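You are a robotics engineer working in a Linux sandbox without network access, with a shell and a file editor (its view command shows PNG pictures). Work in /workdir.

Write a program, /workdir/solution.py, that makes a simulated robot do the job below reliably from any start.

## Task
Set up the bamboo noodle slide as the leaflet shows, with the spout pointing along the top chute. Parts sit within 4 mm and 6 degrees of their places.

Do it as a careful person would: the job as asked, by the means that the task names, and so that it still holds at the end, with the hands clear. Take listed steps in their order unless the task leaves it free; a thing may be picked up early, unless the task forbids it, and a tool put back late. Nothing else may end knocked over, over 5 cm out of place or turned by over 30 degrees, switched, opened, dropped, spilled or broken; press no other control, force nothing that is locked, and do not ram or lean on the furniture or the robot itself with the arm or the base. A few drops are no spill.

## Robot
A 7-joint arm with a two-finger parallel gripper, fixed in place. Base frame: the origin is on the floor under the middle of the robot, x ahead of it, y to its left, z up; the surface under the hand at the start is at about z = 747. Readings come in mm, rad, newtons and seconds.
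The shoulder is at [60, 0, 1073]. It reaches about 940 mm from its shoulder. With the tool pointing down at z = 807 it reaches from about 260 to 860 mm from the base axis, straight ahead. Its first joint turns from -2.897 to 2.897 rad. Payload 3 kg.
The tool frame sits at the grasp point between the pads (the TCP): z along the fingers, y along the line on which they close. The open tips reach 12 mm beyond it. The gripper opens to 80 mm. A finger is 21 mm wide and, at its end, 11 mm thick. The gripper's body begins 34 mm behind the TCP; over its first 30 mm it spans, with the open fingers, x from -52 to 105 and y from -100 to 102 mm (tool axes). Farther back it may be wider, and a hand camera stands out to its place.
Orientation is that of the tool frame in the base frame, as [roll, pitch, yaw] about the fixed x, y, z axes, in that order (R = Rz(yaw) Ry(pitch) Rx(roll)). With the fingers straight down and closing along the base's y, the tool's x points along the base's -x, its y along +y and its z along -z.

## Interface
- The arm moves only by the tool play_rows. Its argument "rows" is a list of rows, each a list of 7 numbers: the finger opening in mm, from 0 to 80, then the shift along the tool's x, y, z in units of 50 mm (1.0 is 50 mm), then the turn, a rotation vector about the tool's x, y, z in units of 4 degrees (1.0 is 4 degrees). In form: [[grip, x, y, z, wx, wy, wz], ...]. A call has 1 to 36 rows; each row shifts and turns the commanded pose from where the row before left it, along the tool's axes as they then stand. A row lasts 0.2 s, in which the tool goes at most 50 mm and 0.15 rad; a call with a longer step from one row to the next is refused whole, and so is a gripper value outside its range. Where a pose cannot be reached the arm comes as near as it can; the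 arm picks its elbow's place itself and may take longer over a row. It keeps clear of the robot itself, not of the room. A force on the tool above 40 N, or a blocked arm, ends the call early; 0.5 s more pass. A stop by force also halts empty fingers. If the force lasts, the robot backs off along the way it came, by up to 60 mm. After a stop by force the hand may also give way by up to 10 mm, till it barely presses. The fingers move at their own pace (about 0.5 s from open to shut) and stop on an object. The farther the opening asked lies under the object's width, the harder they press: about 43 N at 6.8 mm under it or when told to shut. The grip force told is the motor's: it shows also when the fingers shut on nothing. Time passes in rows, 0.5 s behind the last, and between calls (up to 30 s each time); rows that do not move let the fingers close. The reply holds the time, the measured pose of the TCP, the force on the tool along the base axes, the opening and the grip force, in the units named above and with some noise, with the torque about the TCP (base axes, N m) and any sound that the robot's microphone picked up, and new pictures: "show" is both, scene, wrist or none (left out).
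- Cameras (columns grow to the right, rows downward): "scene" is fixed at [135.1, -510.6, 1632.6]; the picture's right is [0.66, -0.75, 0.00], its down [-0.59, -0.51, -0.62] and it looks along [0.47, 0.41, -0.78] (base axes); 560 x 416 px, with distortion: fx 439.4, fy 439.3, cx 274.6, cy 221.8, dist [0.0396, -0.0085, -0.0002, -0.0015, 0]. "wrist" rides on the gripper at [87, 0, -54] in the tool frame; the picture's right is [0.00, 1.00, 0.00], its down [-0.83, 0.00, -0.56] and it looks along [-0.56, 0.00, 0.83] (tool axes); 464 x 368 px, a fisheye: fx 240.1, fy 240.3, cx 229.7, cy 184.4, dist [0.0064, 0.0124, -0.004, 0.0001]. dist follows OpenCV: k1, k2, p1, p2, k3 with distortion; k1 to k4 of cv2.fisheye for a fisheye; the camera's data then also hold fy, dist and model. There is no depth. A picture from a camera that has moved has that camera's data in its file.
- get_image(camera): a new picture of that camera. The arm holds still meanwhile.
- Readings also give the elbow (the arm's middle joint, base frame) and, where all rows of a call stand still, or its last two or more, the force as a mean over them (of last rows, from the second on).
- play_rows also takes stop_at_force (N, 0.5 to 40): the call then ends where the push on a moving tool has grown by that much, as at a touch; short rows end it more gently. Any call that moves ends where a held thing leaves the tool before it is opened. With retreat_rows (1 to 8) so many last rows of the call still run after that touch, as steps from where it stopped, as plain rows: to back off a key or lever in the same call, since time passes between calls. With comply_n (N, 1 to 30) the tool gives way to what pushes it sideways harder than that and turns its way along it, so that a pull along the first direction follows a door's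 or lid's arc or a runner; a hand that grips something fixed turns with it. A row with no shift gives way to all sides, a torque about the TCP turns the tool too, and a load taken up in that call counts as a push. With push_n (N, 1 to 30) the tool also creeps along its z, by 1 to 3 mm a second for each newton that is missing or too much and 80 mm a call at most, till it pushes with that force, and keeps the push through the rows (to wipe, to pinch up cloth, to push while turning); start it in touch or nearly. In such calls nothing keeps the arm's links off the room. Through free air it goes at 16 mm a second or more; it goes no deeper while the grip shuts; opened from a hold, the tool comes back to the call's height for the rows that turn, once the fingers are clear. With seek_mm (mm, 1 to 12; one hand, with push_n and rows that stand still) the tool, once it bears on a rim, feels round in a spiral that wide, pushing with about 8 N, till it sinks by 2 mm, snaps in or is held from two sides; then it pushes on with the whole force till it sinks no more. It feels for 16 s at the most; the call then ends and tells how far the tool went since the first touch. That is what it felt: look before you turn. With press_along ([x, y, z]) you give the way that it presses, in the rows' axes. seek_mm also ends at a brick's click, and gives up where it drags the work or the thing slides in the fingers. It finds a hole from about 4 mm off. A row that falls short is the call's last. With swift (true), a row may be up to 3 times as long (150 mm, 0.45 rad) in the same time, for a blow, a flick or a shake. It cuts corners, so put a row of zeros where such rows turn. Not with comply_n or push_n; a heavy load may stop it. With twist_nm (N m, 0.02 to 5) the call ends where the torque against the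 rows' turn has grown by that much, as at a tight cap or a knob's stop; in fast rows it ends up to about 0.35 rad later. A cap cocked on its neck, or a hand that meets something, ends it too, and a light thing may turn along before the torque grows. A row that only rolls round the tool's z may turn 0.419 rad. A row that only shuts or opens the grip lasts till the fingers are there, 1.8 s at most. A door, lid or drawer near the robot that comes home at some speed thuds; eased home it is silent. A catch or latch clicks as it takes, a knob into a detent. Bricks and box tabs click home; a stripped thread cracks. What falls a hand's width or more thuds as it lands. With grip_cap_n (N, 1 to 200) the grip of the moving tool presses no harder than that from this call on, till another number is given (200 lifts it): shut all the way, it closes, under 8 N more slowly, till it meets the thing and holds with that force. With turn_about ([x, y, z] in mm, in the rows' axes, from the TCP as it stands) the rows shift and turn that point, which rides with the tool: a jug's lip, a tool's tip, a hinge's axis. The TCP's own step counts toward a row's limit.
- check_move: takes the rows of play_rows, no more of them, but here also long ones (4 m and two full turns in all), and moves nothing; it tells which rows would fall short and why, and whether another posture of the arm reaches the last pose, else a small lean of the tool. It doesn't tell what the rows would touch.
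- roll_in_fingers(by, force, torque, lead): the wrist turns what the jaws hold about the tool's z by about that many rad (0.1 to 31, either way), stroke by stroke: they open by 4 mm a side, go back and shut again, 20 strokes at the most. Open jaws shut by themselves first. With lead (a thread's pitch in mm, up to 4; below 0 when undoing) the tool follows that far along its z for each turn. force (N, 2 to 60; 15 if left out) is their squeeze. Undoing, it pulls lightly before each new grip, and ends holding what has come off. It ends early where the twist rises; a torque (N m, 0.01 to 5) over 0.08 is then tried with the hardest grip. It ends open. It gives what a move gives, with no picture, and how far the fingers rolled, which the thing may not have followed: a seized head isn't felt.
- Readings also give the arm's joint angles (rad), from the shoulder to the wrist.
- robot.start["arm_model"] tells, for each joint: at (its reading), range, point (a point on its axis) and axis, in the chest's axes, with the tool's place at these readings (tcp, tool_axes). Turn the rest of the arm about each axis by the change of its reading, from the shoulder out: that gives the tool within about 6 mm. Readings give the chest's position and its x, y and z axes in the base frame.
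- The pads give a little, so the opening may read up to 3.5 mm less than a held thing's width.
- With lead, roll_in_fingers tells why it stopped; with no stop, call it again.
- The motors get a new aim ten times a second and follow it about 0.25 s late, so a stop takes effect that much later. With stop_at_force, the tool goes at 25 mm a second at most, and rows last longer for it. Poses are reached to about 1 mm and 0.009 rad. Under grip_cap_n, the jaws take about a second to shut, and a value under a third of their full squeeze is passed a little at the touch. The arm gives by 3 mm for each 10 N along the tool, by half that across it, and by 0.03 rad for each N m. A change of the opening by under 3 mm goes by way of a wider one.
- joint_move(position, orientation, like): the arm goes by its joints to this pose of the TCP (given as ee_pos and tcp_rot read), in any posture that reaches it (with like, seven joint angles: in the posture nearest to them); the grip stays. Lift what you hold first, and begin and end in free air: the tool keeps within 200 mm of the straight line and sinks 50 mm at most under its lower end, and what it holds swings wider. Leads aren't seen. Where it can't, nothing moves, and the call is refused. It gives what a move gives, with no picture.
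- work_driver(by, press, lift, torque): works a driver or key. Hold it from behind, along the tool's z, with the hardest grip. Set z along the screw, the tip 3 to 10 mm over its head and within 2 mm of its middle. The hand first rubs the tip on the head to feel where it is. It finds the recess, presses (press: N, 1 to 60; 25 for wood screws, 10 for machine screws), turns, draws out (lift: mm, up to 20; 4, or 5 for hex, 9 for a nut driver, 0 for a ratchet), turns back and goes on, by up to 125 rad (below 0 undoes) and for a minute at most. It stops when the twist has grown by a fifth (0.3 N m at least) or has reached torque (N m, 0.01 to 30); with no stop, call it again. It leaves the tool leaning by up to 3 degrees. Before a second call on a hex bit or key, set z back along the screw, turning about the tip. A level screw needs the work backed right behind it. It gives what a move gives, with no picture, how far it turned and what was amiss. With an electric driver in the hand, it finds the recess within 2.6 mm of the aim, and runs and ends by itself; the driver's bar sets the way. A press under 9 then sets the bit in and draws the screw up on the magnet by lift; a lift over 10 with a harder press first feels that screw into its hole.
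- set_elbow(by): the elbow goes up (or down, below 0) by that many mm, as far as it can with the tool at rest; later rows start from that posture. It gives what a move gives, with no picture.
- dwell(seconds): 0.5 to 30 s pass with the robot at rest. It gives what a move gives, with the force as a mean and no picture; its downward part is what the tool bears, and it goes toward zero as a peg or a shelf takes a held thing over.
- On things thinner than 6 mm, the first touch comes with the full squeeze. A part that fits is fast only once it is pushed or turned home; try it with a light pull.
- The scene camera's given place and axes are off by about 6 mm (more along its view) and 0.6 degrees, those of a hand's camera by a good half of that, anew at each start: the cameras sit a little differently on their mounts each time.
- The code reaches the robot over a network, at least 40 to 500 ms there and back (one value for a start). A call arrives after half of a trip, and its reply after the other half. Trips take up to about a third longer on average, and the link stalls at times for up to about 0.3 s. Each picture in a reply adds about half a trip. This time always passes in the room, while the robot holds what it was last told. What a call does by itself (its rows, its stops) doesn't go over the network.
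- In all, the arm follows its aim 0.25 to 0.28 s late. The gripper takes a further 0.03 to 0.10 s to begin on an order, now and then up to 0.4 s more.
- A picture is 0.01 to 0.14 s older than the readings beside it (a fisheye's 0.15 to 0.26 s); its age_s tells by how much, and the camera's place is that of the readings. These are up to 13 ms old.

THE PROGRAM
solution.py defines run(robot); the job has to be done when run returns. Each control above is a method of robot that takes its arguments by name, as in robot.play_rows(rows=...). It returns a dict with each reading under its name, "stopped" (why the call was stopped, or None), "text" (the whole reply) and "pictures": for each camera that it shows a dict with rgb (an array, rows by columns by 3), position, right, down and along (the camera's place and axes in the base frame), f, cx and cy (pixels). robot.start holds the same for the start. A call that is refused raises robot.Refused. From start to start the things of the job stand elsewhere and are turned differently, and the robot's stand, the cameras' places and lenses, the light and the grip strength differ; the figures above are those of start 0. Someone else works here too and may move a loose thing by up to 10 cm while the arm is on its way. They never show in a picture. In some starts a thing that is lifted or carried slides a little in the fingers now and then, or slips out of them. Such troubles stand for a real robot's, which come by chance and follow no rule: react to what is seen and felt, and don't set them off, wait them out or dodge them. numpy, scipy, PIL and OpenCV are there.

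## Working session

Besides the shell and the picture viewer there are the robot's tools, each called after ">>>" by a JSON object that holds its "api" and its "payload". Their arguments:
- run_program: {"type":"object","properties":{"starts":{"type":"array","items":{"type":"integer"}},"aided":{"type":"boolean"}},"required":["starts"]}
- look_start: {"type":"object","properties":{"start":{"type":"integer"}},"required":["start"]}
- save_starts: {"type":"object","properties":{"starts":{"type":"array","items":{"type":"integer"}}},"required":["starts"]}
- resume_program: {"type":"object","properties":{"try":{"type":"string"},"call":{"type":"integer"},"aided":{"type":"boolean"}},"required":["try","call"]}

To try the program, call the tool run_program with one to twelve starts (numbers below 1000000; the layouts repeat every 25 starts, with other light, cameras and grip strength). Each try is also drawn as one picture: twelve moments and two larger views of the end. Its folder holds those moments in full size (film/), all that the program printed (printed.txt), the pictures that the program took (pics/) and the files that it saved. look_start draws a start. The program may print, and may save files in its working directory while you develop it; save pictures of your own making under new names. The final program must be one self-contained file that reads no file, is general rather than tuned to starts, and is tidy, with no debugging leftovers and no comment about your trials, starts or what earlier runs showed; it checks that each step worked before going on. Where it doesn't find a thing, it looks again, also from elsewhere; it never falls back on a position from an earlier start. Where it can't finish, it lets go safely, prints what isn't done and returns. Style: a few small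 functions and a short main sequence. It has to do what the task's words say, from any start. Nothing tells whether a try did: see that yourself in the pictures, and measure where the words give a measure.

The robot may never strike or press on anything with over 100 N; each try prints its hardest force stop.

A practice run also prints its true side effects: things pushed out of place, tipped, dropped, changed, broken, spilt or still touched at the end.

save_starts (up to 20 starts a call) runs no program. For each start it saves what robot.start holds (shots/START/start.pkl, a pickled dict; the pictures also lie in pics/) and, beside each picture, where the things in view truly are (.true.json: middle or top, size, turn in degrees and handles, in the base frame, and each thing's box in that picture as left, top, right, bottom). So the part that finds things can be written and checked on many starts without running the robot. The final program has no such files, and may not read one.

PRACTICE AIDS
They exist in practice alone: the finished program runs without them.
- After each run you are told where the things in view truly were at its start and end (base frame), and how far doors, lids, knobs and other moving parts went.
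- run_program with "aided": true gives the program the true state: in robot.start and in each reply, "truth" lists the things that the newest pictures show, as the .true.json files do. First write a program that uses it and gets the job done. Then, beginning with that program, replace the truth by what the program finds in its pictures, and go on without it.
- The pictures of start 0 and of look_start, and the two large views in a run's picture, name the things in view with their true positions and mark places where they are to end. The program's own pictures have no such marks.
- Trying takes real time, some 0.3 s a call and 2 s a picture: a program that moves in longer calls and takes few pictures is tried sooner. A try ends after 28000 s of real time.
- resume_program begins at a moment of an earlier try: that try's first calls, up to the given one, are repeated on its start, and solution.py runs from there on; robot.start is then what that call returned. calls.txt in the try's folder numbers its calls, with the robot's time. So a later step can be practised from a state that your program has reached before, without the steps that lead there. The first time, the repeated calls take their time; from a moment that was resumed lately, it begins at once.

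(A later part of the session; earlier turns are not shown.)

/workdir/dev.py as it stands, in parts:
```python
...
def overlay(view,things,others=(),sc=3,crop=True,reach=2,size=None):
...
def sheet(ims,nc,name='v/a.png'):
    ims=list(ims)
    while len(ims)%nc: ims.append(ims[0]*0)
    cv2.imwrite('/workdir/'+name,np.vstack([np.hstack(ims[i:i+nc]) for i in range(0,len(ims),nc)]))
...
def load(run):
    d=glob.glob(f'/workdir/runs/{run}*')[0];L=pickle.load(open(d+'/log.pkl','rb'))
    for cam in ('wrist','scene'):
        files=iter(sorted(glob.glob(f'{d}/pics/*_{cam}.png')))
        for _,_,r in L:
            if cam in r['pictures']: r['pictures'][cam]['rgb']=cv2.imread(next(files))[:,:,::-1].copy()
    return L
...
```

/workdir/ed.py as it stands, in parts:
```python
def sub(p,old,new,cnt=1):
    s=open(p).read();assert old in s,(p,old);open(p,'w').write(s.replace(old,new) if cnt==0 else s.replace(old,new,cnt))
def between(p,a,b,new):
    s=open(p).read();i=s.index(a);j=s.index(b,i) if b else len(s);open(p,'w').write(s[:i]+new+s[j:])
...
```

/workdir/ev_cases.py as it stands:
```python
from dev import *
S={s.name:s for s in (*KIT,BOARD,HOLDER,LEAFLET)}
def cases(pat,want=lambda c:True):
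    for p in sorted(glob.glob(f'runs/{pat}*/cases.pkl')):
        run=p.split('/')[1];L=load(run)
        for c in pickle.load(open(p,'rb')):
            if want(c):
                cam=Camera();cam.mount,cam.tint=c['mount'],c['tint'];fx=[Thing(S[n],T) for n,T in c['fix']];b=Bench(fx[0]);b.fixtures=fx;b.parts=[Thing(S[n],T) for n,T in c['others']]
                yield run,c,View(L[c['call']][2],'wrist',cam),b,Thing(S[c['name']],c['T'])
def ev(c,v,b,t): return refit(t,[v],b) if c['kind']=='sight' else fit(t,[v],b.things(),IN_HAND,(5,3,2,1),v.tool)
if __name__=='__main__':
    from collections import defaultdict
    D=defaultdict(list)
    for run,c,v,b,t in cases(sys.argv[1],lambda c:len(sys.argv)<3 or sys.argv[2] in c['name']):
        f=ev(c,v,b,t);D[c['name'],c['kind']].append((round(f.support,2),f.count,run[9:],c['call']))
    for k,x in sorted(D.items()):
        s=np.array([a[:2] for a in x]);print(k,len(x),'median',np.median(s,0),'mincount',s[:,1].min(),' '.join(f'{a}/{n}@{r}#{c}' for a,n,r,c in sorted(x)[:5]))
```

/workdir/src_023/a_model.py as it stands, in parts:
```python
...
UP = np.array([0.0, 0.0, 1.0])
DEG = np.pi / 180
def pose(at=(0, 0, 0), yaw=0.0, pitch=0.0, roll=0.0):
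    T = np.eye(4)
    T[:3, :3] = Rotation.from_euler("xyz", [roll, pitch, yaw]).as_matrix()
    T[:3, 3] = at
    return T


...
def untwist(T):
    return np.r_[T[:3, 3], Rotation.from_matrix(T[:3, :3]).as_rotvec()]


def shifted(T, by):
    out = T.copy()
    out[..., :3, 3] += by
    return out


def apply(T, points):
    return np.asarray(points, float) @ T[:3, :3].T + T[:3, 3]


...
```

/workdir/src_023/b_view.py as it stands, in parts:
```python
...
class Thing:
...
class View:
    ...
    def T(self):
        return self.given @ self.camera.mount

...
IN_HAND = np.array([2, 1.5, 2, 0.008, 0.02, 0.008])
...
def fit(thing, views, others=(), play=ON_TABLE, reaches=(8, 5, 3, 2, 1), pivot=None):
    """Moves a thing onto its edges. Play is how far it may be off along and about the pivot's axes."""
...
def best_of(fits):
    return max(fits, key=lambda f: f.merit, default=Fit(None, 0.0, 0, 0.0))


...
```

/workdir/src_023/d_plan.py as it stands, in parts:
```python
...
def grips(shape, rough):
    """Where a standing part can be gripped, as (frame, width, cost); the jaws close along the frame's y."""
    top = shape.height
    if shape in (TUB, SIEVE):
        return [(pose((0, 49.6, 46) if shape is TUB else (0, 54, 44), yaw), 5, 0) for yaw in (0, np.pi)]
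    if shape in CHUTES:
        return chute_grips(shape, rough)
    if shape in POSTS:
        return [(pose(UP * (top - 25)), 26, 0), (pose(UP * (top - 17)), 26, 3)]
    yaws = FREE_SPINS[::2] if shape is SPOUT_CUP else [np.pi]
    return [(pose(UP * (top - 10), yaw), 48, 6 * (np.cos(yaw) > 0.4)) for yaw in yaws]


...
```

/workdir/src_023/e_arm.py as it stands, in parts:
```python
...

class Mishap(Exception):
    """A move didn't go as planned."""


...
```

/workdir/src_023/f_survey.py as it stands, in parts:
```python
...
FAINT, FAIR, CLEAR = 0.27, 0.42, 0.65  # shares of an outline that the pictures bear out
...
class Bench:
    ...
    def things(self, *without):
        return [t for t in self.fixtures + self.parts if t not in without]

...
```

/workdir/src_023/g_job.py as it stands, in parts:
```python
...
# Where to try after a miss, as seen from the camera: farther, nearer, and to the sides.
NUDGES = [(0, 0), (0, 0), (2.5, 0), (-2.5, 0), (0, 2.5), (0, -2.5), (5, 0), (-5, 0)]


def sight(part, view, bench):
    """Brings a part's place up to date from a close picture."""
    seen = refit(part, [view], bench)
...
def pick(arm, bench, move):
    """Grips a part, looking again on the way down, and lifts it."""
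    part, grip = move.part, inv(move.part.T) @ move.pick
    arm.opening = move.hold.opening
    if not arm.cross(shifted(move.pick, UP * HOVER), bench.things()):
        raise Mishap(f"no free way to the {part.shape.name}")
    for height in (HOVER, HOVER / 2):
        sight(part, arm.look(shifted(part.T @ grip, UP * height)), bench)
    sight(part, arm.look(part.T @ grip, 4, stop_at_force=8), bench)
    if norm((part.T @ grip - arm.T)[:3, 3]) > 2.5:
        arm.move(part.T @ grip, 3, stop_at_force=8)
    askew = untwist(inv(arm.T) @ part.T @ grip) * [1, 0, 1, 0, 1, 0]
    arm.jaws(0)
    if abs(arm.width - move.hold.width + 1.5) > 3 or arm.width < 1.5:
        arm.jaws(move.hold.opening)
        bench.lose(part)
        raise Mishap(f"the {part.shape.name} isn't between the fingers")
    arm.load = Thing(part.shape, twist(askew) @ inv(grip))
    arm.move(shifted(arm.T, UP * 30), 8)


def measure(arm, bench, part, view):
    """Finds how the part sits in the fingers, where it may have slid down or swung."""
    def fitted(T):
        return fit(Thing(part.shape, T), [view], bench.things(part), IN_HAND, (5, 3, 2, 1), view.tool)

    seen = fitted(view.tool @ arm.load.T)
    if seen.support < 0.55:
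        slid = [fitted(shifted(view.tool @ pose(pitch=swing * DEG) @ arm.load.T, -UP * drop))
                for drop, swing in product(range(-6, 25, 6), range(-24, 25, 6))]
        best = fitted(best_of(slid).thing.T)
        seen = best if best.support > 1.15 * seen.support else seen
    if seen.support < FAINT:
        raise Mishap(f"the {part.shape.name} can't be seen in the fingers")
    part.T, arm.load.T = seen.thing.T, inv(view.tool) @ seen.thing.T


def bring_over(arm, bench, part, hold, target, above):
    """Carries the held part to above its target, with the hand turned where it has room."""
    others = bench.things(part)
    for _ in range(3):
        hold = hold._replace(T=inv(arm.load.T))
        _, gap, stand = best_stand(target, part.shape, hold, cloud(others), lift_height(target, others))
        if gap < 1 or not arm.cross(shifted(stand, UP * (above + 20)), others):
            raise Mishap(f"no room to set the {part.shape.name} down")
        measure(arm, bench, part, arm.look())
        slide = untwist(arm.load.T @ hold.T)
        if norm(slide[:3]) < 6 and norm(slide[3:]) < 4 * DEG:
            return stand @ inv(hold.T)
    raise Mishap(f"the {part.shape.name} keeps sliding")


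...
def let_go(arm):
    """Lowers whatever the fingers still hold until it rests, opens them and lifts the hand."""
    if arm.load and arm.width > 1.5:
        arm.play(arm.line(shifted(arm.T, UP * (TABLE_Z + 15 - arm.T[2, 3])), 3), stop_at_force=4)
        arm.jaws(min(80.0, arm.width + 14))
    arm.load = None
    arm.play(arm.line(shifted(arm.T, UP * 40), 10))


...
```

```bash
cd /workdir && for s in 30 35; do python tr.py 023_start$s | grep -v "insert True" | cut -c1-200 | grep -B1 -A3 -E "MISHAP|False" ; done; grep -c "insert False" runs/023*/trace.txt; cat tr.py
```

```text
CARRY #36 sieve [314 101   0] to [-125  -55   30] gap 22 pick [ 6. -0.] place [ 6. -0.] cost 0.0
MISHAP the sieve isn't between the fingers (last fit 0.89/262)
FIND #49 sieve found [309 104   0]
CARRY #49 sieve [309 104   0] to [-125  -55   30] gap 22 pick [-2. -0.] place [ 9. -0.] cost 0.0
CARRY #63 dipping cup [363 222   0] to [-20   3   8] gap 19 pick [ 1. -0.] place [-33.  -0.] cost 0.0
--
  #143 n9  [451.8 380.4 928.6] F [-3.   0.5  4.6] w 0.0  stopped in row 7: the held thing left the tool
MISHAP stopped in row 7: the held thing left the tool; the commanded pose is now the measured one (last fit 0.67/156)
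FIND #150 short post found [198 201   3]
CARRY #150 short post [198 201   3] to [145 -15   8] gap 27 pick [-33.  -0.] place [ 6. -0.] cost 0.0
CARRY #164 short post [ 31 206   4] to [145  65   8] gap 17 pick [ 35. -24.] place [  5. -24.] cost 2.5
--
  #255 n19  [  99.9  565.5 1044.2] F [2.  0.1 0.3] w 0.0  stopped in row 11: the held thing left the tool['heard: thud']
MISHAP stopped in row 11: the held thing left the tool; the commanded pose is now the measured one (last fit 1.01/204)
FIND #262 long chute found [-280   -3   -1]
CARRY #262 long chute [-280   -3   -1] to [  0  75 158] gap 16 pick [164.  -0.] place [85. -0.] cost 5.0
CARRY #277 spout cup [477 -58   0] to [-170   75  208] gap 30 pick [88. -0.] place [-16.  -0.] cost 0.0
CARRY #204 long chute [-333   72    0] to [ 40 -70  66] gap 16 pick [152.  -0.] place [97. -0.] cost 5.0
    insert False [-0.4  0.5 11.5]
    insert False [ 1.5  0.9 11.5]
    insert False [ 0.7  0.5 11.5]
    insert False [ 0.6  0.2 11.3]
CARRY #243 short chute [-438   77    0] to [145  25 112] gap 26 pick [123. -12.] place [ 11. -12.] cost 0.6
  #249 n4  [ 76.5 792.7 825. ] F [-0.2  0.3 -0.7] w 0.0  stopped in row 4: the held thing left the tool
MISHAP stopped in row 4: the held thing left the tool; the commanded pose is now the measured one (last fit 1.01/166)
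FIND #256 short chute found [-444   79   -1]
CARRY #256 short chute [-444   79   -1] to [145  25 112] gap 26 pick [121. -12.] place [ 11. -12.] cost 0.6
CARRY #270 long chute [-257   36    0] to [  0  75 158] gap 10 pick [-29. -12.] place [-99. -12.] cost 7.8
runs/023_start26/trace.txt:0
runs/023_start27/trace.txt:0
runs/023_start29/trace.txt:0
runs/023_start30/trace.txt:0
runs/023_start35/trace.txt:4
runs/023_start38/trace.txt:0
runs/023_start39/trace.txt:2
runs/023_start46/trace.txt:0
runs/023_start47/trace.txt:0
import sys,glob,re
for d in sorted(glob.glob(f'/workdir/runs/{sys.argv[1]}'+('' if 'start' in sys.argv[1] else '*'))):
    print('==',d)
    for l in open(d+'/trace.txt'):
        l=l.rstrip()
        if l.startswith('  #'):
            if ('stopped' in l and 'as much as was asked' not in l) or "['" in l: print(re.sub(r'; the commanded pose[^\[]*','',l)[:230])
        elif re.match(r'    (sight|measure|board \d)',l):
            if len(sys.argv)>2: print(l[:170])
        elif not re.match(r'    (board|leaflet|holder|\w+ post|tub|sieve|\w+ cup|\w+ chute) \[|\s+(File|~|\^)',l): print(l[:170])
```

```bash
cd /workdir && awk '/CARRY #204/,/CARRY #243/' runs/023_start35/trace.txt | cut -c1-190 | sed 's/the commanded pose is now the measured one//; s/stopped in row//; s/the push on the tool has grown//' ; echo; awk '/CARRY #36/,/FIND #49/' runs/023_start30/trace.txt | cut -c1-170 | head -16
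```

```text
CARRY #204 long chute [-333   72    0] to [ 40 -70  66] gap 16 pick [152.  -0.] place [97. -0.] cost 5.0
  #205 n23  [186.8 756.1 929.4] F [0.  0.8 0.2] w 70.1   
  #206 n5  [185.7 756.8 855.2] F [0.  0.2 0.3] w 70.1 pic111  
    sight 1.00/314 
  #207 n3  [185.9 757.  826.4] F [-0.1  0.5  0.1] w 70.1 pic112  
    sight 0.99/312 
  #208 n9 {'stop_at_force': 8} [185.8 757.7 799.4] F [ 0.   0.4 -0.7] w 70.1 pic113  
    sight 0.89/249 
  #209 n1  [185.8 757.5 799.5] F [-0.5  0.  -0.2] w 46.4   
  #210 n4  [185.2 756.7 829.2] F [-0.2  0.4 -0.8] w 46.4   
  #211 n25  [ 375.2  333.6 1016.8] F [ 0.1  0.  -0.9] w 46.4   
  #212 n2  [ 375.1  333.8 1016.5] F [-0.4  0.9 -1.2] w 46.4 pic114  
    measure 0.29/240 d [ 0.2  0.7 -0.8 -0.2  0.4  0.1] 
  #213 n9  [375.6 334.2 895. ] F [ 0.9  0.2 -1.4] w 46.4 pic115  
    measure 0.29/242 d [ 1.4 -0.1 -0.2 -0.2  0.   0. ] 
    board 0.93/71 [ 0.3 -0.7  0.2  0.1  0.  -0.2] 
  #214 n3  [374.8 333.6 889.2] F [ 0.3  0.6 -1.4] w 46.4 pic116  
    measure 0.28/239 d [-0.3 -0.1  0.3 -0.   0.1  0. ] 
    board 0.92/68 [-0.2  0.3 -0.1  0.1 -0.  -0.1] 
  #215 n14 {'stop_at_force': 5, 'comply_n': 1.5} [374.1 334.  877. ] F [-0.2 -0.2 -0.9] w 46.4   8: the force on the tool changed by as much as was asked; the commanded pose no
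  #216 n12 {'push_n': 7, 'comply_n': 1.5} [374.1 334.3 876.9] F [ 0.4 -1.2  4.2] w 46.4   
    insert False [-0.4  0.5 11.5]
  #217 n6 {'comply_n': 2} [373.8 333.5 894.1] F [-0.1  0.3  0.2] w 46.4   
  #218 n3  [375.2 334.  895.4] F [ 0.7 -0.1 -0.8] w 46.4 pic117  
    measure 0.28/242 d [ 0.1  0.2  0.1 -0.1 -0.1 -0. ] 
    board 0.97/70 [ 0.2 -0.1  0.   0.   0.   0. ] 
  #219 n3  [375.3 333.9 888.8] F [ 0.   0.6 -1.2] w 46.4 pic118  
    measure 0.28/242 d [-0.   0.1 -0.2 -0.   0.   0. ] 
    board 0.93/68 [-0.1  0.  -0.   0.1  0.  -0. ] 
  #220 n15 {'stop_at_force': 5, 'comply_n': 1.5} [375.4 334.1 877.2] F [-0.3  1.3  0.4] w 46.4   9: the force on the tool changed by as much as was asked; the commanded pose no
  #221 n12 {'push_n': 7, 'comply_n': 1.5} [376.1 334.7 876.9] F [-1.5 -1.   7.2] w 46.4   
    insert False [ 1.5  0.9 11.5]
  #222 n6 {'comply_n': 2} [375.6 333.9 894.1] F [-0.9  0.3 -0.3] w 46.4   
  #223 n3  [372.8 335.2 895.6] F [-0.3  0.4 -0.7] w 46.4 pic119  
    measure 0.28/237 d [ 0.3 -0.3 -0.  -0.1 -0.  -0. ] 
    board 0.93/70 [ 0.1 -0.2  0.1  0.1  0.   0.1] 
  #224 n3  [372.1 335.  888.7] F [ 0.3 -0.4 -0.7] w 46.4 pic120  
    measure 0.29/240 d [-0.3  0.1 -0.   0.1  0.1  0. ] 
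    board 0.93/64 [-0.1  0.4 -0.2  0.  -0.  -0.1] 
  #225 n3  [372.2 335.3 885.2] F [-1.2 -0.1 -0.9] w 46.4 pic121  
    measure 0.30/237 d [ 0.  -0.1 -0.1 -0.  -0.  -0. ] 
    board 0.92/63 [ 0.3  0.3  0.1  0.   0.  -0.1] 
  #226 n3  [372.1 335.3 883.1] F [ 0.9  0.6 -1.5] w 46.4 pic122  
    measure 0.28/242 d [ 0.2  0.2  0.3 -0.   0.  -0. ] 
    board 0.97/62 [-0.2 -0.4 -0.1  0.   0.   0.1] 
  #227 n11 {'stop_at_force': 5, 'comply_n': 1.5} [373.3 335.7 877.1] F [ 0.2 -1.  -0.5] w 46.4   5: the force on the tool changed by as much as was asked; the commanded pose no
  #228 n12 {'push_n': 7, 'comply_n': 1.5} [373.3 336.1 876.9] F [-0.7 -0.7  4.3] w 46.4   
    insert False [ 0.7  0.5 11.5]
  #229 n6 {'comply_n': 2} [373.3 335.2 894.2] F [-0.4  0.5 -1.3] w 46.4   
  #230 n3  [376.3 331.9 895.9] F [-0.4  0.3 -0.7] w 46.4 pic123  
    measure 0.29/242 d [-0.3 -0.1 -0.  -0.1 -0.  -0. ] 
    board 0.96/75 [-0.2 -0.4  0.1  0.1  0.   0.1] 
  #231 n3  [376.3 331.6 889.1] F [ 0.7 -0.3 -0.9] w 46.4 pic124  
    measure 0.29/237 d [ 0.2 -0.3 -0.1  0.   0.   0.1] 
    board 0.93/74 [ 0.2  0.5  0.1  0.   0.  -0.1] 
  #232 n14 {'stop_at_force': 5, 'comply_n': 1.5} [376.8 331.9 876.8] F [ 0.1  0.  -0.6] w 46.4   8: the force on the tool changed by as much as was asked; the commanded pose no
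  #233 n12 {'push_n': 7, 'comply_n': 1.5} [377.  332.2 876.7] F [-0.8 -0.8  7.9] w 46.4   
    insert False [ 0.6  0.2 11.3]
  #234 n6 {'comply_n': 2} [376.4 331.6 893.6] F [-0.6 -0.6 -1.4] w 46.4   
  #235 n3  [373.8 331.7 895.7] F [-0.3  0.  -1.4] w 46.4 pic125  
    measure 0.29/242 d [-0.1  0.4  0.2 -0.  -0.1 -0. ] 
    board 0.95/72 [-0.  -0.4 -0.1  0.1  0.   0. ] 
  #236 n3  [372.9 331.7 889.1] F [ 0.5  0.1 -0.4] w 46.4 pic126  
    measure 0.66/238 d [-3.   0.1 -0.   0.1  0.   0. ] 
    board 0.93/69 [ 0.1  0.5 -0.   0.  -0.  -0.2] 
  #237 n3  [374.8 329.7 886.1] F [ 0.  -0.1 -0.7] w 46.4 pic127  
    measure 0.80/256 d [-6.   0.2  0.4  0.3  0.  -0.1] 
    board 0.92/79 [ 0.1 -0.5  0.   0.1  0.   0.1] 
  #238 n3  [379.8 326.2 884.7] F [-0.6  1.  -1.2] w 46.4 pic128  
    measure 0.62/251 d [-0.1 -0.5 -0.1  0.1 -0.  -0. ] 
    board 0.89/92 [0.  0.3 0.3 0.  0.  0. ] 
  #239 n3  [379.8 326.2 884.4] F [ 0.2  0.2 -1.5] w 46.4 pic129  
    measure 0.63/256 d [ 0.1  0.2  0.1  0.  -0.  -0. ] 
    board 0.88/93 [ 0.1 -0.2  0.1  0.   0.  -0. ] 
  #240 n12 {'stop_at_force': 5, 'comply_n': 1.5} [381.1 326.6 865.1] F [ 0.3 -0.3  0.8] w 46.4   12: the force on the tool changed by as much as was asked; the commanded pose n
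    insert True [ 1.1  1.  -0.9]
  #241 n2  [381.1 326.6 865.1] F [ 1.  -0.1  0.9] w 46.4 pic130  
    measure 0.82/256 d [-0.3  0.4  0.1  0.   0.1  0.1] 
    board 0.89/74 [-0.3 -0.2  0.1  0.   0.1  0. ] 
  #242 n1  [381.  326.6 865.1] F [ 0.3 -0.3  0. ] w 70.4   
  #243 n7  [380.2 326.  920.1] F [0.1 0.  0.3] w 70.4 pic131  
    board 0.88/184 [0.5 0.1 0.1 0.1 0.  0.1] 
    sight 0.75/314 
CARRY #243 short chute [-438   77    0] to [145  25 112] gap 26 pick [123. -12.] place [ 11. -12.] cost 0.6

CARRY #36 sieve [314 101   0] to [-125  -55   30] gap 22 pick [ 6. -0.] place [ 6. -0.] cost 0.0
  #37 n17  [521.9 321.1 855.4] F [-0.3 -0.4  0.4] w 26.8   
  #38 n3  [519.2 322.4 846. ] F [-0.2  0.6 -0.2] w 26.8 pic20  
    sight 0.90/277 
  #39 n3  [520.6 323.9 817.5] F [ 0.3 -0.1 -0.3] w 26.8 pic21  
    sight 0.90/268 
  #40 n9 {'stop_at_force': 8} [518.4 321.4 789.1] F [ 0.6  0.1 -0.8] w 26.8 pic22  
    sight 0.89/262 
  #41 n2 {'stop_at_force': 8} [519.7 322.4 789. ] F [-1.5 -0.9 -0.4] w 26.8   
  #42 n1  [519.9 322.2 789.8] F [ 0.9 -1.2  1.4] w 13.3   
  #43 n1  [519.8 322.2 789.7] F [-0.3 -0.2 -1.2] w 27.4   
MISHAP the sieve isn't between the fingers (last fit 0.89/262)
  #44 n7  [513.4 258.9 987. ] F [-0.4  0.2 -0.9] w 80.0   
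  #45 n3  [513.7 259.1 986.9] F [ 0.1 -0.3  0.3] w 80.0 pic23  
  #46 n12  [560.8 233.9 988. ] F [-1.2 -0.5  0.1] w 80.0   
  #47 n3  [561.3 235.4 987.2] F [-0.1 -1.   0.2] w 80.0 pic24  
```

```bash
cd /workdir && grep -E "CARRY|insert False" runs/023_start39/trace.txt runs/022*/trace.txt | grep -B1 "insert False" | cut -c1-170; cat t33.py; cat rec_cases.py
```

```text
runs/023_start39/trace.txt:CARRY #121 shortest post [-11 235   0] to [100 -70   8] gap 12 pick [25. -0.] place [24. -0.] cost 0.0
runs/023_start39/trace.txt:    insert False [ 1.2  0.5 16.1]
runs/023_start39/trace.txt:    insert False [ 1.2  0.8 15.2]
--
runs/022_start32/trace.txt:CARRY #71 dipping cup [433  -4   0] to [60  3  8] gap 24 pick [ 1. -0.] place [28. -0.] cost 0.0
runs/022_start32/trace.txt:    insert False [-0.7  0.3  4. ]
from ev_cases import *
W={tuple(a.split('#')) for a in sys.argv[2:]};ims=[]
for r,k in sorted(W):
  for run,c,v,b,t in cases(f'{sys.argv[1]}_start{r}',lambda c:str(c['call'])==k):
    f=ev(c,v,b,t);print(run,k,c['name'],c['kind'],round(f.support,2),f.count);ims.append(overlay(v,[f.thing],b.things(),sc=3,size=(460,400),reach=1))
sheet(ims,4)
# replays a run with its own solution.py and records the inputs of sight / measure
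import sys,os,pickle,glob,cv2,numpy as np,tempfile
def load(run):
    d=f'/workdir/runs/{run}';L=pickle.load(open(d+'/log.pkl','rb'))
    for cam in ('wrist','scene'):
        files=iter(sorted(glob.glob(f'{d}/pics/*_{cam}.png')))
        for _,_,r in L:
            if cam in r['pictures']: r['pictures'][cam]['rgb']=cv2.imread(next(files))[:,:,::-1].copy()
    return L
for run in sys.argv[1:]:
    L=load(run);os.chdir(tempfile.mkdtemp());G={'__name__':'old'};import types;m=types.ModuleType('old');sys.modules['old']=m;G=m.__dict__
    exec(compile(open(f'/workdir/runs/{run}/solution.py').read(),'old','exec'),G);n=[0];cases=[]
    class R:
        start=L[0][2];Refused=KeyError
        def __getattr__(s,name):
            def f(**kw):
                n[0]+=1;assert L[n[0]][0]==name and len(L[n[0]][1].get('rows',[]))==len(kw.get('rows',[])),n;return L[n[0]][2]
            return f
    def note(kind,part,T,view,bench): cases.append(dict(kind=kind,call=n[0],name=part.shape.name,T=T.copy(),mount=view.camera.mount,tint=view.camera.tint,fix=[(t.shape.name,t.T.copy()) for t in bench.fixtures],others=[(t.shape.name,t.T.copy()) for t in bench.parts if t is not part]))
    G['spy']('sight',before=lambda part,view,bench:note('sight',part,part.T,view,bench))
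    G['spy']('measure',before=lambda arm,bench,part,view:note('measure',part,view.tool@arm.load.T,view,bench))
    G['run'](R());print(run,n[0],len(L)-1,len(cases));pickle.dump(cases,open(f'/workdir/runs/{run}/cases.pkl','wb'))
```

```bash
cd /workdir && (OMP_NUM_THREADS=1 python rec_cases.py 023_start35 023_start26 023_start27 023_start29 > o1.txt 2>&1 &); for d in runs/022* runs/023*; do awk '/CARRY.*sieve/{f=1} f&&/^  #.* n1  /{print FILENAME, $0; exit}' $d/trace.txt | cut -c6-110; done; OMP_NUM_THREADS=1 timeout 560 python rec_cases.py 023_start39 023_start30 023_start38 023_start46  > o2.txt 2>&1; cat o1.txt o2.txt | grep 023_; cat ev_cases.py
```

```text
022_start28/trace.txt   #39 n1  [ 655.2 -217.2  791.8] F [0.5 0.6 0. ] w 3.2   
022_start32/trace.txt   #50 n1  [660.7 233.2 790.8] F [0.3 0.6 0. ] w 2.8   
022_start34/trace.txt   #44 n1  [701.8 367.4 791.6] F [1.1 0.1 0.2] w 3.6   
022_start42/trace.txt   #51 n1  [ 743.5 -211.5  790.8] F [-0.8  0.7  0.1] w 3.7   
022_start44/trace.txt   #36 n1  [705.3 220.3 791.7] F [ 0.   0.4 -0.2] w 3.8   
022_start45/trace.txt   #48 n1  [569.2 378.5 791. ] F [0.7 0.3 0.4] w 3.5   
022_start48/trace.txt   #37 n1  [ 662.5 -283.2  790.6] F [ 1.2 -0.1  0.9] w 3.9   
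022_start49/trace.txt   #36 n1  [ 692.  -343.3  791.3] F [-0.1  0.2 -1.6] w 3.5   
023_start26/trace.txt   #40 n1  [730.9 247.5 790.7] F [ 1.2 -0.1  0.8] w 3.1   
023_start27/trace.txt   #40 n1  [662.7 254.8 792.3] F [-0.7  0.  -0.2] w 3.5   
023_start29/trace.txt   #42 n1  [592.4 209.1 790.9] F [ 0.5  0.2 -0.2] w 3.5   
023_start30/trace.txt   #42 n1  [519.9 322.2 789.8] F [ 0.9 -1.2  1.4] w 13.3   
023_start35/trace.txt   #40 n1  [609.8 333.7 791.7] F [ 0.4 -1.   0.8] w 1.8   
023_start38/trace.txt   #43 n1  [746.9 123.2 791.6] F [-0.6  0.9  0.1] w 3.9   
023_start39/trace.txt   #40 n1  [679.1 241.1 792.6] F [-0.1 -1.   0.3] w 3.6   
023_start46/trace.txt   #42 n1  [762.2 166.4 790.7] F [-0.5 -0.5  1.9] w 1.7   
023_start47/trace.txt   #40 n1  [765.6 251.7 791.1] F [-0.3 -0.7 -0.5] w 3.5   
023_start39 282 282 145
023_start30 296 296 135
023_start38 267 267 135
023_start46 265 265 133
from dev import *
S={s.name:s for s in (*KIT,BOARD,HOLDER,LEAFLET)}
def cases(pat,want=lambda c:True):
    for p in sorted(glob.glob(f'runs/{pat}*/cases.pkl')):
        run=p.split('/')[1];L=load(run)
        for c in pickle.load(open(p,'rb')):
            if want(c):
                cam=Camera();cam.mount,cam.tint=c['mount'],c['tint'];fx=[Thing(S[n],T) for n,T in c['fix']];b=Bench(fx[0]);b.fixtures=fx;b.parts=[Thing(S[n],T) for n,T in c['others']]
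                yield run,c,View(L[c['call']][2],'wrist',cam),b,Thing(S[c['name']],c['T'])
def ev(c,v,b,t): return refit(t,[v],b) if c['kind']=='sight' else fit(t,[v],b.things(),IN_HAND,(5,3,2,1),v.tool)
if __name__=='__main__':
    from collections import defaultdict
    D=defaultdict(list)
    for run,c,v,b,t in cases(sys.argv[1],lambda c:len(sys.argv)<3 or sys.argv[2] in c['name']):
        f=ev(c,v,b,t);D[c['name'],c['kind']].append((round(f.support,2),f.count,run[9:],c['call']))
    for k,x in sorted(D.items()):
        s=np.array([a[:2] for a in x]);print(k,len(x),'median',np.median(s,0),'mincount',s[:,1].min(),' '.join(f'{a}/{n}@{r}#{c}' for a,n,r,c in sorted(x)[:5]))
```

```bash
cd /workdir && for d in runs/022* runs/023*; do awk '/CARRY.*tub/{f=1} f&&/^  #.* n1  /{print $0; exit}' $d/trace.txt | sed 's/.*\] F.*\] w//' | tr '\n' ' '; done; echo; cat o1.txt | grep 023_; cat > t44.py <<'E'
from ev_cases import *
ims=[]
for run,c,v,b,t in cases('023_start35',lambda c:c['call'] in (208,212,213,237,239,241)):
    f=ev(c,v,b,t);print(c['call'],round(f.support,2),f.count,round(f.merit))
    if c['kind']=='measure':
      for dx in (-12,-8,-4,4,8):
        g=fit(Thing(t.shape,v.tool@pose((dx,0,0))@inv(v.tool)@t.T),[v],b.things(),IN_HAND,(5,3,2,1),v.tool);print('    ',dx,round(g.support,2),round(g.merit),untwist(inv(v.tool)@g.thing.T@inv(t.T)@v.tool)[:3])
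    ims.append(overlay(v,[f.thing],b.things(),sc=3,size=(460,400),reach=1))
sheet(ims,3)
E
python t44.py
```

```text
 4.9     4.4     4.8     3.7     3.3     4.9     3.8     4.0     4.9     4.5     4.3     4.9     4.7     4.9     4.9     4.7     4.3    
023_start35 304 304 149
023_start26 304 304 144
023_start27 267 267 130
023_start29 246 246 120
208 0.89 249 210
212 0.27 238 51
     -12 0.65 130 [-11.66   0.66   0.01]
     -8 0.9 204 [-7.72  0.68 -0.29]
     -4 0.53 107 [-6.93  0.59 -0.35]
     4 0.23 42 [ 4.87  0.68 -1.07]
     8 0.27 51 [ 7.08  0.69 -1.21]
213 0.2 238 38
     -12 0.69 146 [-11.92  -0.16   0.67]
     -8 0.92 215 [-7.99 -0.1   0.37]
     -4 0.94 223 [-7.85 -0.14  0.34]
     4 0.28 55 [ 1.74 -0.13 -0.23]
     8 0.19 37 [ 9.73 -0.11 -0.75]
237 0.45 237 90
     -12 0.66 138 [-9.99  0.15  0.67]
     -8 0.8 183 [-6.05  0.19  0.4 ]
     -4 0.75 172 [-6.04  0.19  0.4 ]
     4 0.3 59 [ 3.53  0.17 -0.2 ]
     8 0.15 28 [ 8.33  0.19 -0.51]
239 0.63 256 143
     -12 0.39 74 [-8.28  0.12  0.62]
     -8 0.52 108 [-3.89  0.13  0.39]
     -4 0.52 106 [-3.8   0.14  0.37]
     4 0.63 146 [0.19 0.14 0.1 ]
     8 0.2 39 [ 7.97  0.16 -0.37]
241 0.82 256 193
     -12 0.2 37 [-8.63  0.39  0.59]
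     -8 0.64 137 [-4.27  0.4   0.35]
     -4 0.64 136 [-4.18  0.4   0.34]
     4 0.56 118 [ 3.45  0.42 -0.17]
     8 0.33 66 [ 8.12  0.43 -0.48]
```

View /workdir/v/a.png

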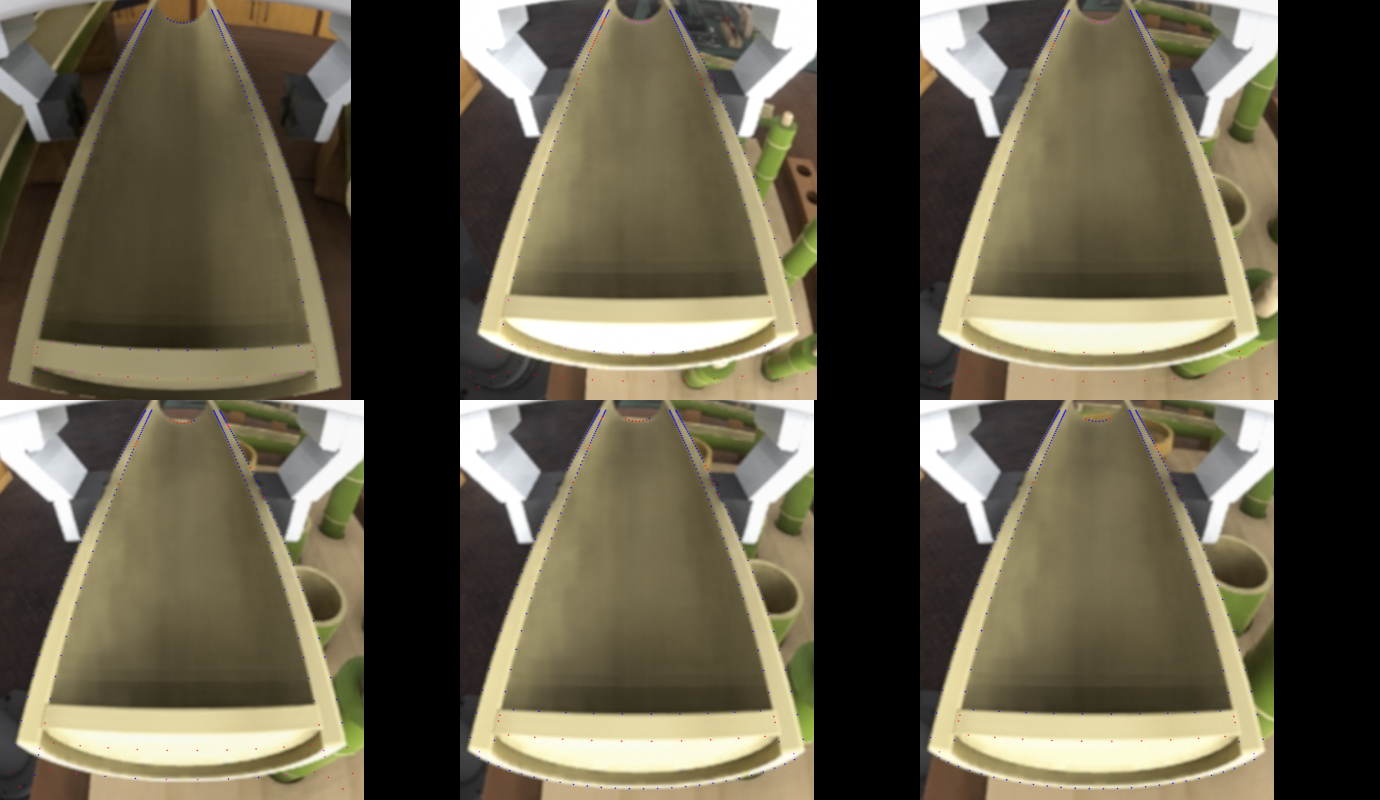

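```bash
cd /workdir && cat > t45.py <<'E'
import glob,re,numpy as np
for f in sorted(glob.glob('runs/0[12]*/trace.txt')):
    if f[5:8]<'019': continue
    name=''
    for l in open(f):
        if l.startswith('CARRY'): name=' '.join(l.split()[1:4])
        m=re.match(r'    measure (\S+) d \[([^\]]*)\]',l)
        if m:
            d=np.array(m[2].split(),float)
            if np.abs(d[:3]).max()>3.5 or np.abs(d[3:]).max()>2.5: print(f[5:16],name,m[1],d.tolist())
E
python t45.py | cut -c1-120 | tail -50; (OMP_NUM_THREADS=1 python rec_cases.py 023_start47 > o1.txt 2>&1 &); python ev_cases.py 023 | cut -c1-200
```

```text
019_start10 #223 short chute 0.69/150 [2.3, -1.2, -6.4, -0.1, 1.9, 0.2]
019_start3/ #94 dipping cup 0.95/149 [1.1, -0.5, 5.4, 0.1, -0.3, 0.0]
019_start3/ #161 short post 0.68/145 [-2.5, -0.9, 3.7, 0.2, -0.4, 0.1]
020_start22 #89 tallest post 0.67/199 [0.9, 1.0, 28.1, -0.1, -4.0, 0.0]
022_start32 #71 dipping cup 0.94/152 [0.2, -0.7, 4.2, -0.0, -0.5, 0.0]
022_start32 #71 dipping cup 0.85/156 [-0.3, -0.1, 4.0, -0.0, -0.2, -0.0]
022_start32 #150 short post 0.67/157 [-0.5, -0.5, 15.9, 0.6, -0.1, -0.0]
022_start32 #248 long chute 0.94/145 [0.3, -1.0, -4.4, -0.0, -1.6, 0.0]
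022_start42 #239 long chute 0.66/41 [-1.8, -1.0, -1.9, 0.0, -2.9, -0.2]
022_start44 #114 tallest post 0.70/27 [1.5, -0.4, 9.6, 0.0, 24.7, -0.0]
022_start45 #56 dipping cup 0.86/149 [0.2, 0.1, 5.2, -0.0, 0.2, -0.0]
022_start45 #223 tallest post 0.63/27 [2.7, 0.6, 7.0, -0.0, 23.9, -0.1]
023_start26 #75 dipping cup 0.90/157 [-1.1, 0.7, 14.1, -0.1, -1.2, -0.0]
023_start26 #148 short post 0.62/167 [-0.0, 0.8, 18.7, 0.8, 1.1, -0.0]
023_start27 #248 spout cup 0.92/214 [-0.1, -0.1, 5.3, 0.1, -0.4, 0.6]
023_start30 #22 tub [314 0.92/156 [0.9, -0.1, 0.0, 0.3, 2.9, 0.1]
023_start35 #74 tallest post 0.53/209 [3.8, -0.6, 27.1, 2.2, 0.9, -0.0]
023_start35 #74 tallest post 0.66/215 [-0.7, -0.1, 4.5, 0.1, -1.1, -0.0]
023_start35 #204 long chute 0.80/256 [-6.0, 0.2, 0.4, 0.3, 0.0, -0.1]
023_start38 #231 long chute 0.77/194 [0.5, 0.3, -0.7, -0.0, 3.4, 0.5]
023_start39 #91 tallest post 0.75/226 [1.0, 0.2, 22.0, 0.5, -0.4, -0.0]
023_start39 #206 tallest post 0.70/225 [0.4, 0.3, 3.6, 0.1, 0.1, -0.0]
('dipping cup', 'measure') 53 median [  0.87 154.  ] mincount 66.0 0.17/161@26#83 0.75/161@46#74 0.76/161@46#75 0.76/161@46#76 0.78/151@26#72
('dipping cup', 'sight') 67 median [  0.85 164.  ] mincount 76.0 0.56/136@26#75 0.61/136@29#64 0.61/136@30#76 0.63/136@46#79 0.65/136@35#61
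('long chute', 'measure') 84 median [  0.82 190.5 ] mincount 161.0 0.2/238@35#213 0.27/238@35#212 0.27/242@35#218 0.28/237@35#223 0.28/239@35#214
('long chute', 'sight') 67 median [  1. 296.] mincount 168.0 0.75/314@35#243 0.75/314@46#219 0.77/338@39#236 0.78/314@26#234 0.79/344@27#235
('short chute', 'measure') 39 median [  0.86 164.  ] mincount 82.0 0.69/160@35#264 0.72/173@39#244 0.72/209@26#266 0.73/208@26#265 0.75/160@35#265
('short chute', 'sight') 40 median [  0.99 215.  ] mincount 90.0 0.03/212@26#236 0.74/215@39#250 0.74/236@29#214 0.76/215@46#233 0.78/107@26#247
('short post', 'measure') 62 median [  0.69 157.  ] mincount 149.0 0.26/149@26#156 0.5/155@26#173 0.51/153@26#174 0.52/155@29#143 0.54/154@29#144
('short post', 'sight') 67 median [  0.65 154.  ] mincount 148.0 0.53/152@35#146 0.54/152@29#120 0.55/154@26#163 0.55/154@35#160 0.56/154@26#150
('shortest post', 'measure') 61 median [  0.69 128.  ] mincount 79.0 0.51/127@27#98 0.53/126@27#97 0.55/126@35#100 0.56/125@46#102 0.56/128@46#101
('shortest post', 'sight') 68 median [  0.66 141.  ] mincount 101.0 0.54/143@26#106 0.55/122@26#118 0.55/122@29#92 0.55/145@26#107 0.56/122@30#105
('sieve', 'measure') 30 median [  0.77 243.5 ] mincount 232.0 0.48/246@39#44 0.55/245@39#46 0.56/244@39#43 0.6/245@39#47 0.6/246@39#48
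('sieve', 'sight') 35 median [  0.87 273.  ] mincount 248.0 0.32/280@39#51 0.66/277@35#48 0.69/269@26#39 0.73/282@26#48 0.75/277@29#50
('spout cup', 'measure') 36 median [  0.84 206.  ] mincount 200.0 0.76/200@35#298 0.78/206@30#288 0.79/200@35#295 0.79/201@26#298 0.79/201@35#294
('spout cup', 'sight') 32 median [  0.85 213.  ] mincount 207.0 0.66/209@26#300 0.7/207@35#300 0.7/214@46#249 0.73/217@46#250 0.73/234@46#251
('tall post', 'measure') 73 median [  0.68 189.  ] mincount 180.0 0.57/192@30#187 0.58/189@35#170 0.59/189@30#188 0.6/188@35#172 0.6/189@35#171
('tall post', 'sight') 84 median [  0.66 186.  ] mincount 181.0 0.53/185@35#175 0.55/184@26#194 0.55/185@26#205 0.56/182@30#191 0.57/184@26#192
('tallest post', 'measure') 67 median [  0.71 222.  ] mincount 181.0 0.2/181@35#83 0.43/210@39#99 0.59/223@30#214 0.61/222@30#213 0.62/221@26#98
('tallest post', 'sight') 64 median [  0.67 225.  ] mincount 215.0 0.51/236@26#208 0.53/222@26#94 0.53/222@30#109 0.54/220@26#93 0.55/218@26#92
('tub', 'measure') 30 median [  0.91 158.  ] mincount 151.0 0.59/158@35#32 0.64/159@35#31 0.68/159@35#30 0.78/159@46#30 0.78/159@46#31
('tub', 'sight') 32 median [  0.96 181.  ] mincount 169.0 0.61/190@35#35 0.67/179@39#25 0.77/173@35#26 0.78/182@29#37 0.78/192@26#35
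```

```bash
cd /workdir && diff -r src src_023 && cat > e1.py <<'E'
from ed import *
between(G,'def measure(arm, bench, part, view):','def bring_over(','''def measure(arm, bench, part, view):
    """Finds how the part sits in the fingers, where it may have slid along, slid down or swung."""
    def fitted(T):
        return fit(Thing(part.shape, T), [view], bench.things(part), IN_HAND, (5, 3, 2, 1), view.tool)

    seen = fitted(view.tool @ arm.load.T)
    for doubtful, slides in SLIDES:
        if seen.support < doubtful:
            slid = [fitted(shifted(view.tool @ pose((along, 0, 0), pitch=swing * DEG) @ arm.load.T, -UP * drop))
                    for along, drop, swing in slides]
            best = fitted(best_of(slid).thing.T)
            seen = best if best.support > 1.15 * seen.support else seen
    if seen.support < FAINT:
        raise Mishap(f"the {part.shape.name} can't be seen in the fingers")
    part.T, arm.load.T = seen.thing.T, inv(view.tool) @ seen.thing.T


''')
sub(G,'''(0, -2.5), (5, 0), (-5, 0)]
''','''(0, -2.5), (5, 0), (-5, 0)]
# How poor a fit has to be for a held part to be sought elsewhere, and where: along, down (mm) and swung (degrees).
SLIDES = [(0.8, list(product((-12, -6, 0, 6, 12), (0, 6), [0]))),
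          (0.55, list(product((-8, 0, 8), range(-6, 37, 6), range(-24, 25, 6))))]
''')
sub(D,'(0, 54, 44)','(0, 54, 45)')
sub(E,'''class Mishap(Exception):''','''SHUT = 0.8  # the opening of fingers that hold nothing


class Mishap(Exception):''')
s=open(G).read().replace('arm.width < 1.5','arm.width < SHUT').replace('arm.width > 1.5','arm.width > SHUT');open(G,'w').write(s)
E
cat ed.py; python e1.py && sed -n '/^def measure/,/^def bring_over/p' src/g_job.py && grep -n "SHUT" src/*.py
```

```text
def sub(p,old,new,cnt=1):
    s=open(p).read();assert old in s,(p,old);open(p,'w').write(s.replace(old,new) if cnt==0 else s.replace(old,new,cnt))
def between(p,a,b,new):
    s=open(p).read();i=s.index(a);j=s.index(b,i) if b else len(s);open(p,'w').write(s[:i]+new+s[j:])
A,B,C,D,E,F,G=('/workdir/src/'+n+'.py' for n in ('a_model','b_view','c_find','d_plan','e_arm','f_survey','g_job'))
def measure(arm, bench, part, view):
    """Finds how the part sits in the fingers, where it may have slid along, slid down or swung."""
    def fitted(T):
        return fit(Thing(part.shape, T), [view], bench.things(part), IN_HAND, (5, 3, 2, 1), view.tool)

    seen = fitted(view.tool @ arm.load.T)
    for doubtful, slides in SLIDES:
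        if seen.support < doubtful:
            slid = [fitted(shifted(view.tool @ pose((along, 0, 0), pitch=swing * DEG) @ arm.load.T, -UP * drop))
                    for along, drop, swing in slides]
            best = fitted(best_of(slid).thing.T)
            seen = best if best.support > 1.15 * seen.support else seen
    if seen.support < FAINT:
        raise Mishap(f"the {part.shape.name} can't be seen in the fingers")
    part.T, arm.load.T = seen.thing.T, inv(view.tool) @ seen.thing.T


def bring_over(arm, bench, part, hold, target, above):
src/e_arm.py:5:SHUT = 0.8  # the opening of fingers that hold nothing
src/g_job.py:37:    if abs(arm.width - move.hold.width + 1.5) > 3 or arm.width < SHUT:
src/g_job.py:97:        if arm.width < SHUT:
src/g_job.py:140:    if arm.load and arm.width > SHUT:
src/g_job.py:151:        if arm.width > SHUT:
src/g_job.py:154:        if arm.load and arm.width > SHUT:
```

```bash
cd /workdir && cat > t46.py <<'E'
from ev_cases import *
import types
rng=np.random.default_rng(0)
def meas(v,b,t,T):
    arm=types.SimpleNamespace(load=Thing(t.shape,inv(v.tool)@T));p=Thing(t.shape,T)
    try: measure(arm,b,p,v)
    except Mishap: return None
    return p.T
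def diff(t,A,B):
    top=UP*t.shape.height*(t.shape not in CHUTES)
    return max(norm(apply(A,q)-apply(B,q)) for q in ((0,0,0),top))
for pat in sys.argv[2:]:
  n=bad=0;t0=time.time()
  for run,c,v,b,t in cases(pat,lambda c:c['kind']=='measure'):
    if sys.argv[1]=='plain':
        f=ev(c,v,b,t);T=meas(v,b,t,t.T);n+=1
        if T is None or diff(t,T,f.thing.T)>1.0:
            g=T is not None and fit(Thing(t.shape,T),[v],b.things(),IN_HAND,(1,),v.tool)
            print(run,c['call'],c['name'],round(f.support,2),'->',g and (round(g.support,2),untwist(inv(v.tool)@T@inv(f.thing.T)@v.tool)*[1,1,1,57,57,57]),flush=True)
    elif rng.random()<0.25:
        T0=meas(v,b,t,t.T)
        if T0 is None: continue
        k=rng.integers(3);d=[rng.uniform(-12,12)*(k==0),rng.uniform(-2,30 if t.shape in POSTS else 10)*(k==1),rng.uniform(-12,12)*(k==2)]
        T=meas(v,b,t,shifted(v.tool@pose((d[0],0,0),pitch=d[2]*DEG)@inv(v.tool)@T0,UP*d[1]));n+=1
        if T is None or diff(t,T,T0)>1.5: bad+=1;print(run,c['call'],c['name'],np.array(d),T is not None and (round(diff(t,T,T0),1),untwist(inv(v.tool)@T@inv(T0)@v.tool)*[1,1,1,57,57,57]),flush=True)
  print(pat,n,bad,round(time.time()-t0))
E
(OMP_NUM_THREADS=1 timeout 570 python t46.py plain 023 > o1.txt 2>&1 &); OMP_NUM_THREADS=1 timeout 570 python t46.py shake 023 > o2.txt 2>&1; cat o1.txt; echo; cat o2.txt
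```

```text
023_start26 83 dipping cup 0.17 -> (0.89, array([-0.1 ,  0.19, 14.93, -0.01, -1.07, -0.  ]))
023_start26 156 short post 0.26 -> (0.6, array([ 1.29,  0.4 , 20.24,  0.58,  0.84, -0.02]))
023_start35 83 tallest post 0.2 -> (0.73, array([-0.64, -1.07, 36.29,  0.51,  0.74, -0.1 ]))

023_start26 160 short post [-0.    0.   -8.39] (np.float64(8.8), array([ 3.02,  0.07, -1.07,  0.12, -6.06,  0.01]))
023_start26 173 short post [-0.    0.   -7.24] (np.float64(2.8), array([ 2.06,  0.  , -1.71, -0.02, -0.56, -0.01]))
023_start26 174 short post [-0.  19.5 -0. ] (np.float64(5.5), array([ 4.02,  0.07, -3.6 , -0.1 , -0.53, -0.04]))
023_start26 187 tall post [ 0.   27.67 -0.  ] (np.float64(21.7), array([ -3.42,  -0.19, -21.44,  -0.2 ,  -0.11,   0.01]))
023_start27 96 shortest post [ -0.     0.   -10.97] (np.float64(5.4), array([ 0.36, -0.2 , -0.8 ,  0.52, -5.77,  0.3 ]))
023_start27 197 tallest post [-0.    0.    5.15] (np.float64(2.7), array([-0.28, -0.01,  0.32, -0.08,  0.9 ,  0.  ]))
023_start29 86 shortest post [-0.   15.33 -0.  ] (np.float64(3.3), array([ 2.1 ,  0.07, -1.75,  0.06, -1.45,  0.01]))
023_start29 170 tall post [ 0.   19.89  0.  ] (np.float64(21.7), array([ -2.08,  -0.2 , -21.55,  -0.24,   0.45,   0.01]))
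023_start29 209 short chute [-5.28  0.    0.  ] (np.float64(12.3), array([-9.2 ,  0.01,  3.69, -0.12, -2.56,  0.17]))
023_start30 187 tall post [0.  0.  5.2] (np.float64(3.2), array([-0.63,  0.05,  0.72,  0.06,  1.56, -0.  ]))
023_start35 82 tallest post [ 0.    4.14 -0.  ] (np.float64(1.8), array([ 1.24,  0.19, -1.15,  0.1 , -0.25, -0.  ]))
023_start35 184 tall post [-0.   29.09  0.  ] (np.float64(22.3), array([ -2.28,  -0.4 , -22.02,  -0.07,  -0.62,   0.  ]))
023_start38 89 tallest post [ 0.   -0.   -7.61] (np.float64(8.6), array([ 0.52,  0.02, -0.55,  0.07, -2.75,  0.01]))
023_start38 103 shortest post [-0.   21.96  0.  ] (np.float64(3.5), array([ 2.7 , -0.  , -2.08,  0.08, -0.93,  0.06]))
023_start38 105 shortest post [6. 0. 0.] (np.float64(2.8), array([ 2.3 , -0.  , -0.94, -0.01, -1.84, -0.01]))
023_start38 197 tallest post [ 0.    0.   -8.88] (np.float64(9.9), array([ 0.88,  0.01, -0.78,  0.33, -3.23,  0.03]))
023_start39 131 shortest post [ 0.   4.3 -0. ] (np.float64(2.6), array([ 1.69, -0.08, -1.67,  0.12, -0.54,  0.  ]))
023_start39 139 shortest post [ 0.   -0.   -9.32] (np.float64(3.1), array([ 0.53, -0.03, -1.03, -0.2 , -4.4 , -0.01]))
023_start39 175 short post [-0.   0.   8.6] (np.float64(4.2), array([-0.53, -0.  ,  0.69,  0.02,  2.96, -0.01]))
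023_start39 187 tall post [ 0.   22.29 -0.  ] (np.float64(23.0), array([ -1.28,   0.32, -22.61,   0.24,  -1.1 ,  -0.  ]))
023_start39 259 long chute [6.4 0.  0. ] (np.float64(6.4), array([ 6.37,  0.02,  0.43, -0.01,  0.04, -0.01]))
023_start46 188 tall post [-0.   23.73  0.  ] (np.float64(23.3), array([ -0.91,  -0.01, -23.06,   0.03,  -0.94,   0.  ]))
023_start47 154 short post [ 0.    0.   -9.72] (np.float64(5.2), array([-0.13, -0.18, -0.42,  0.51, -2.97,  0.28]))
023 134 23 172
```

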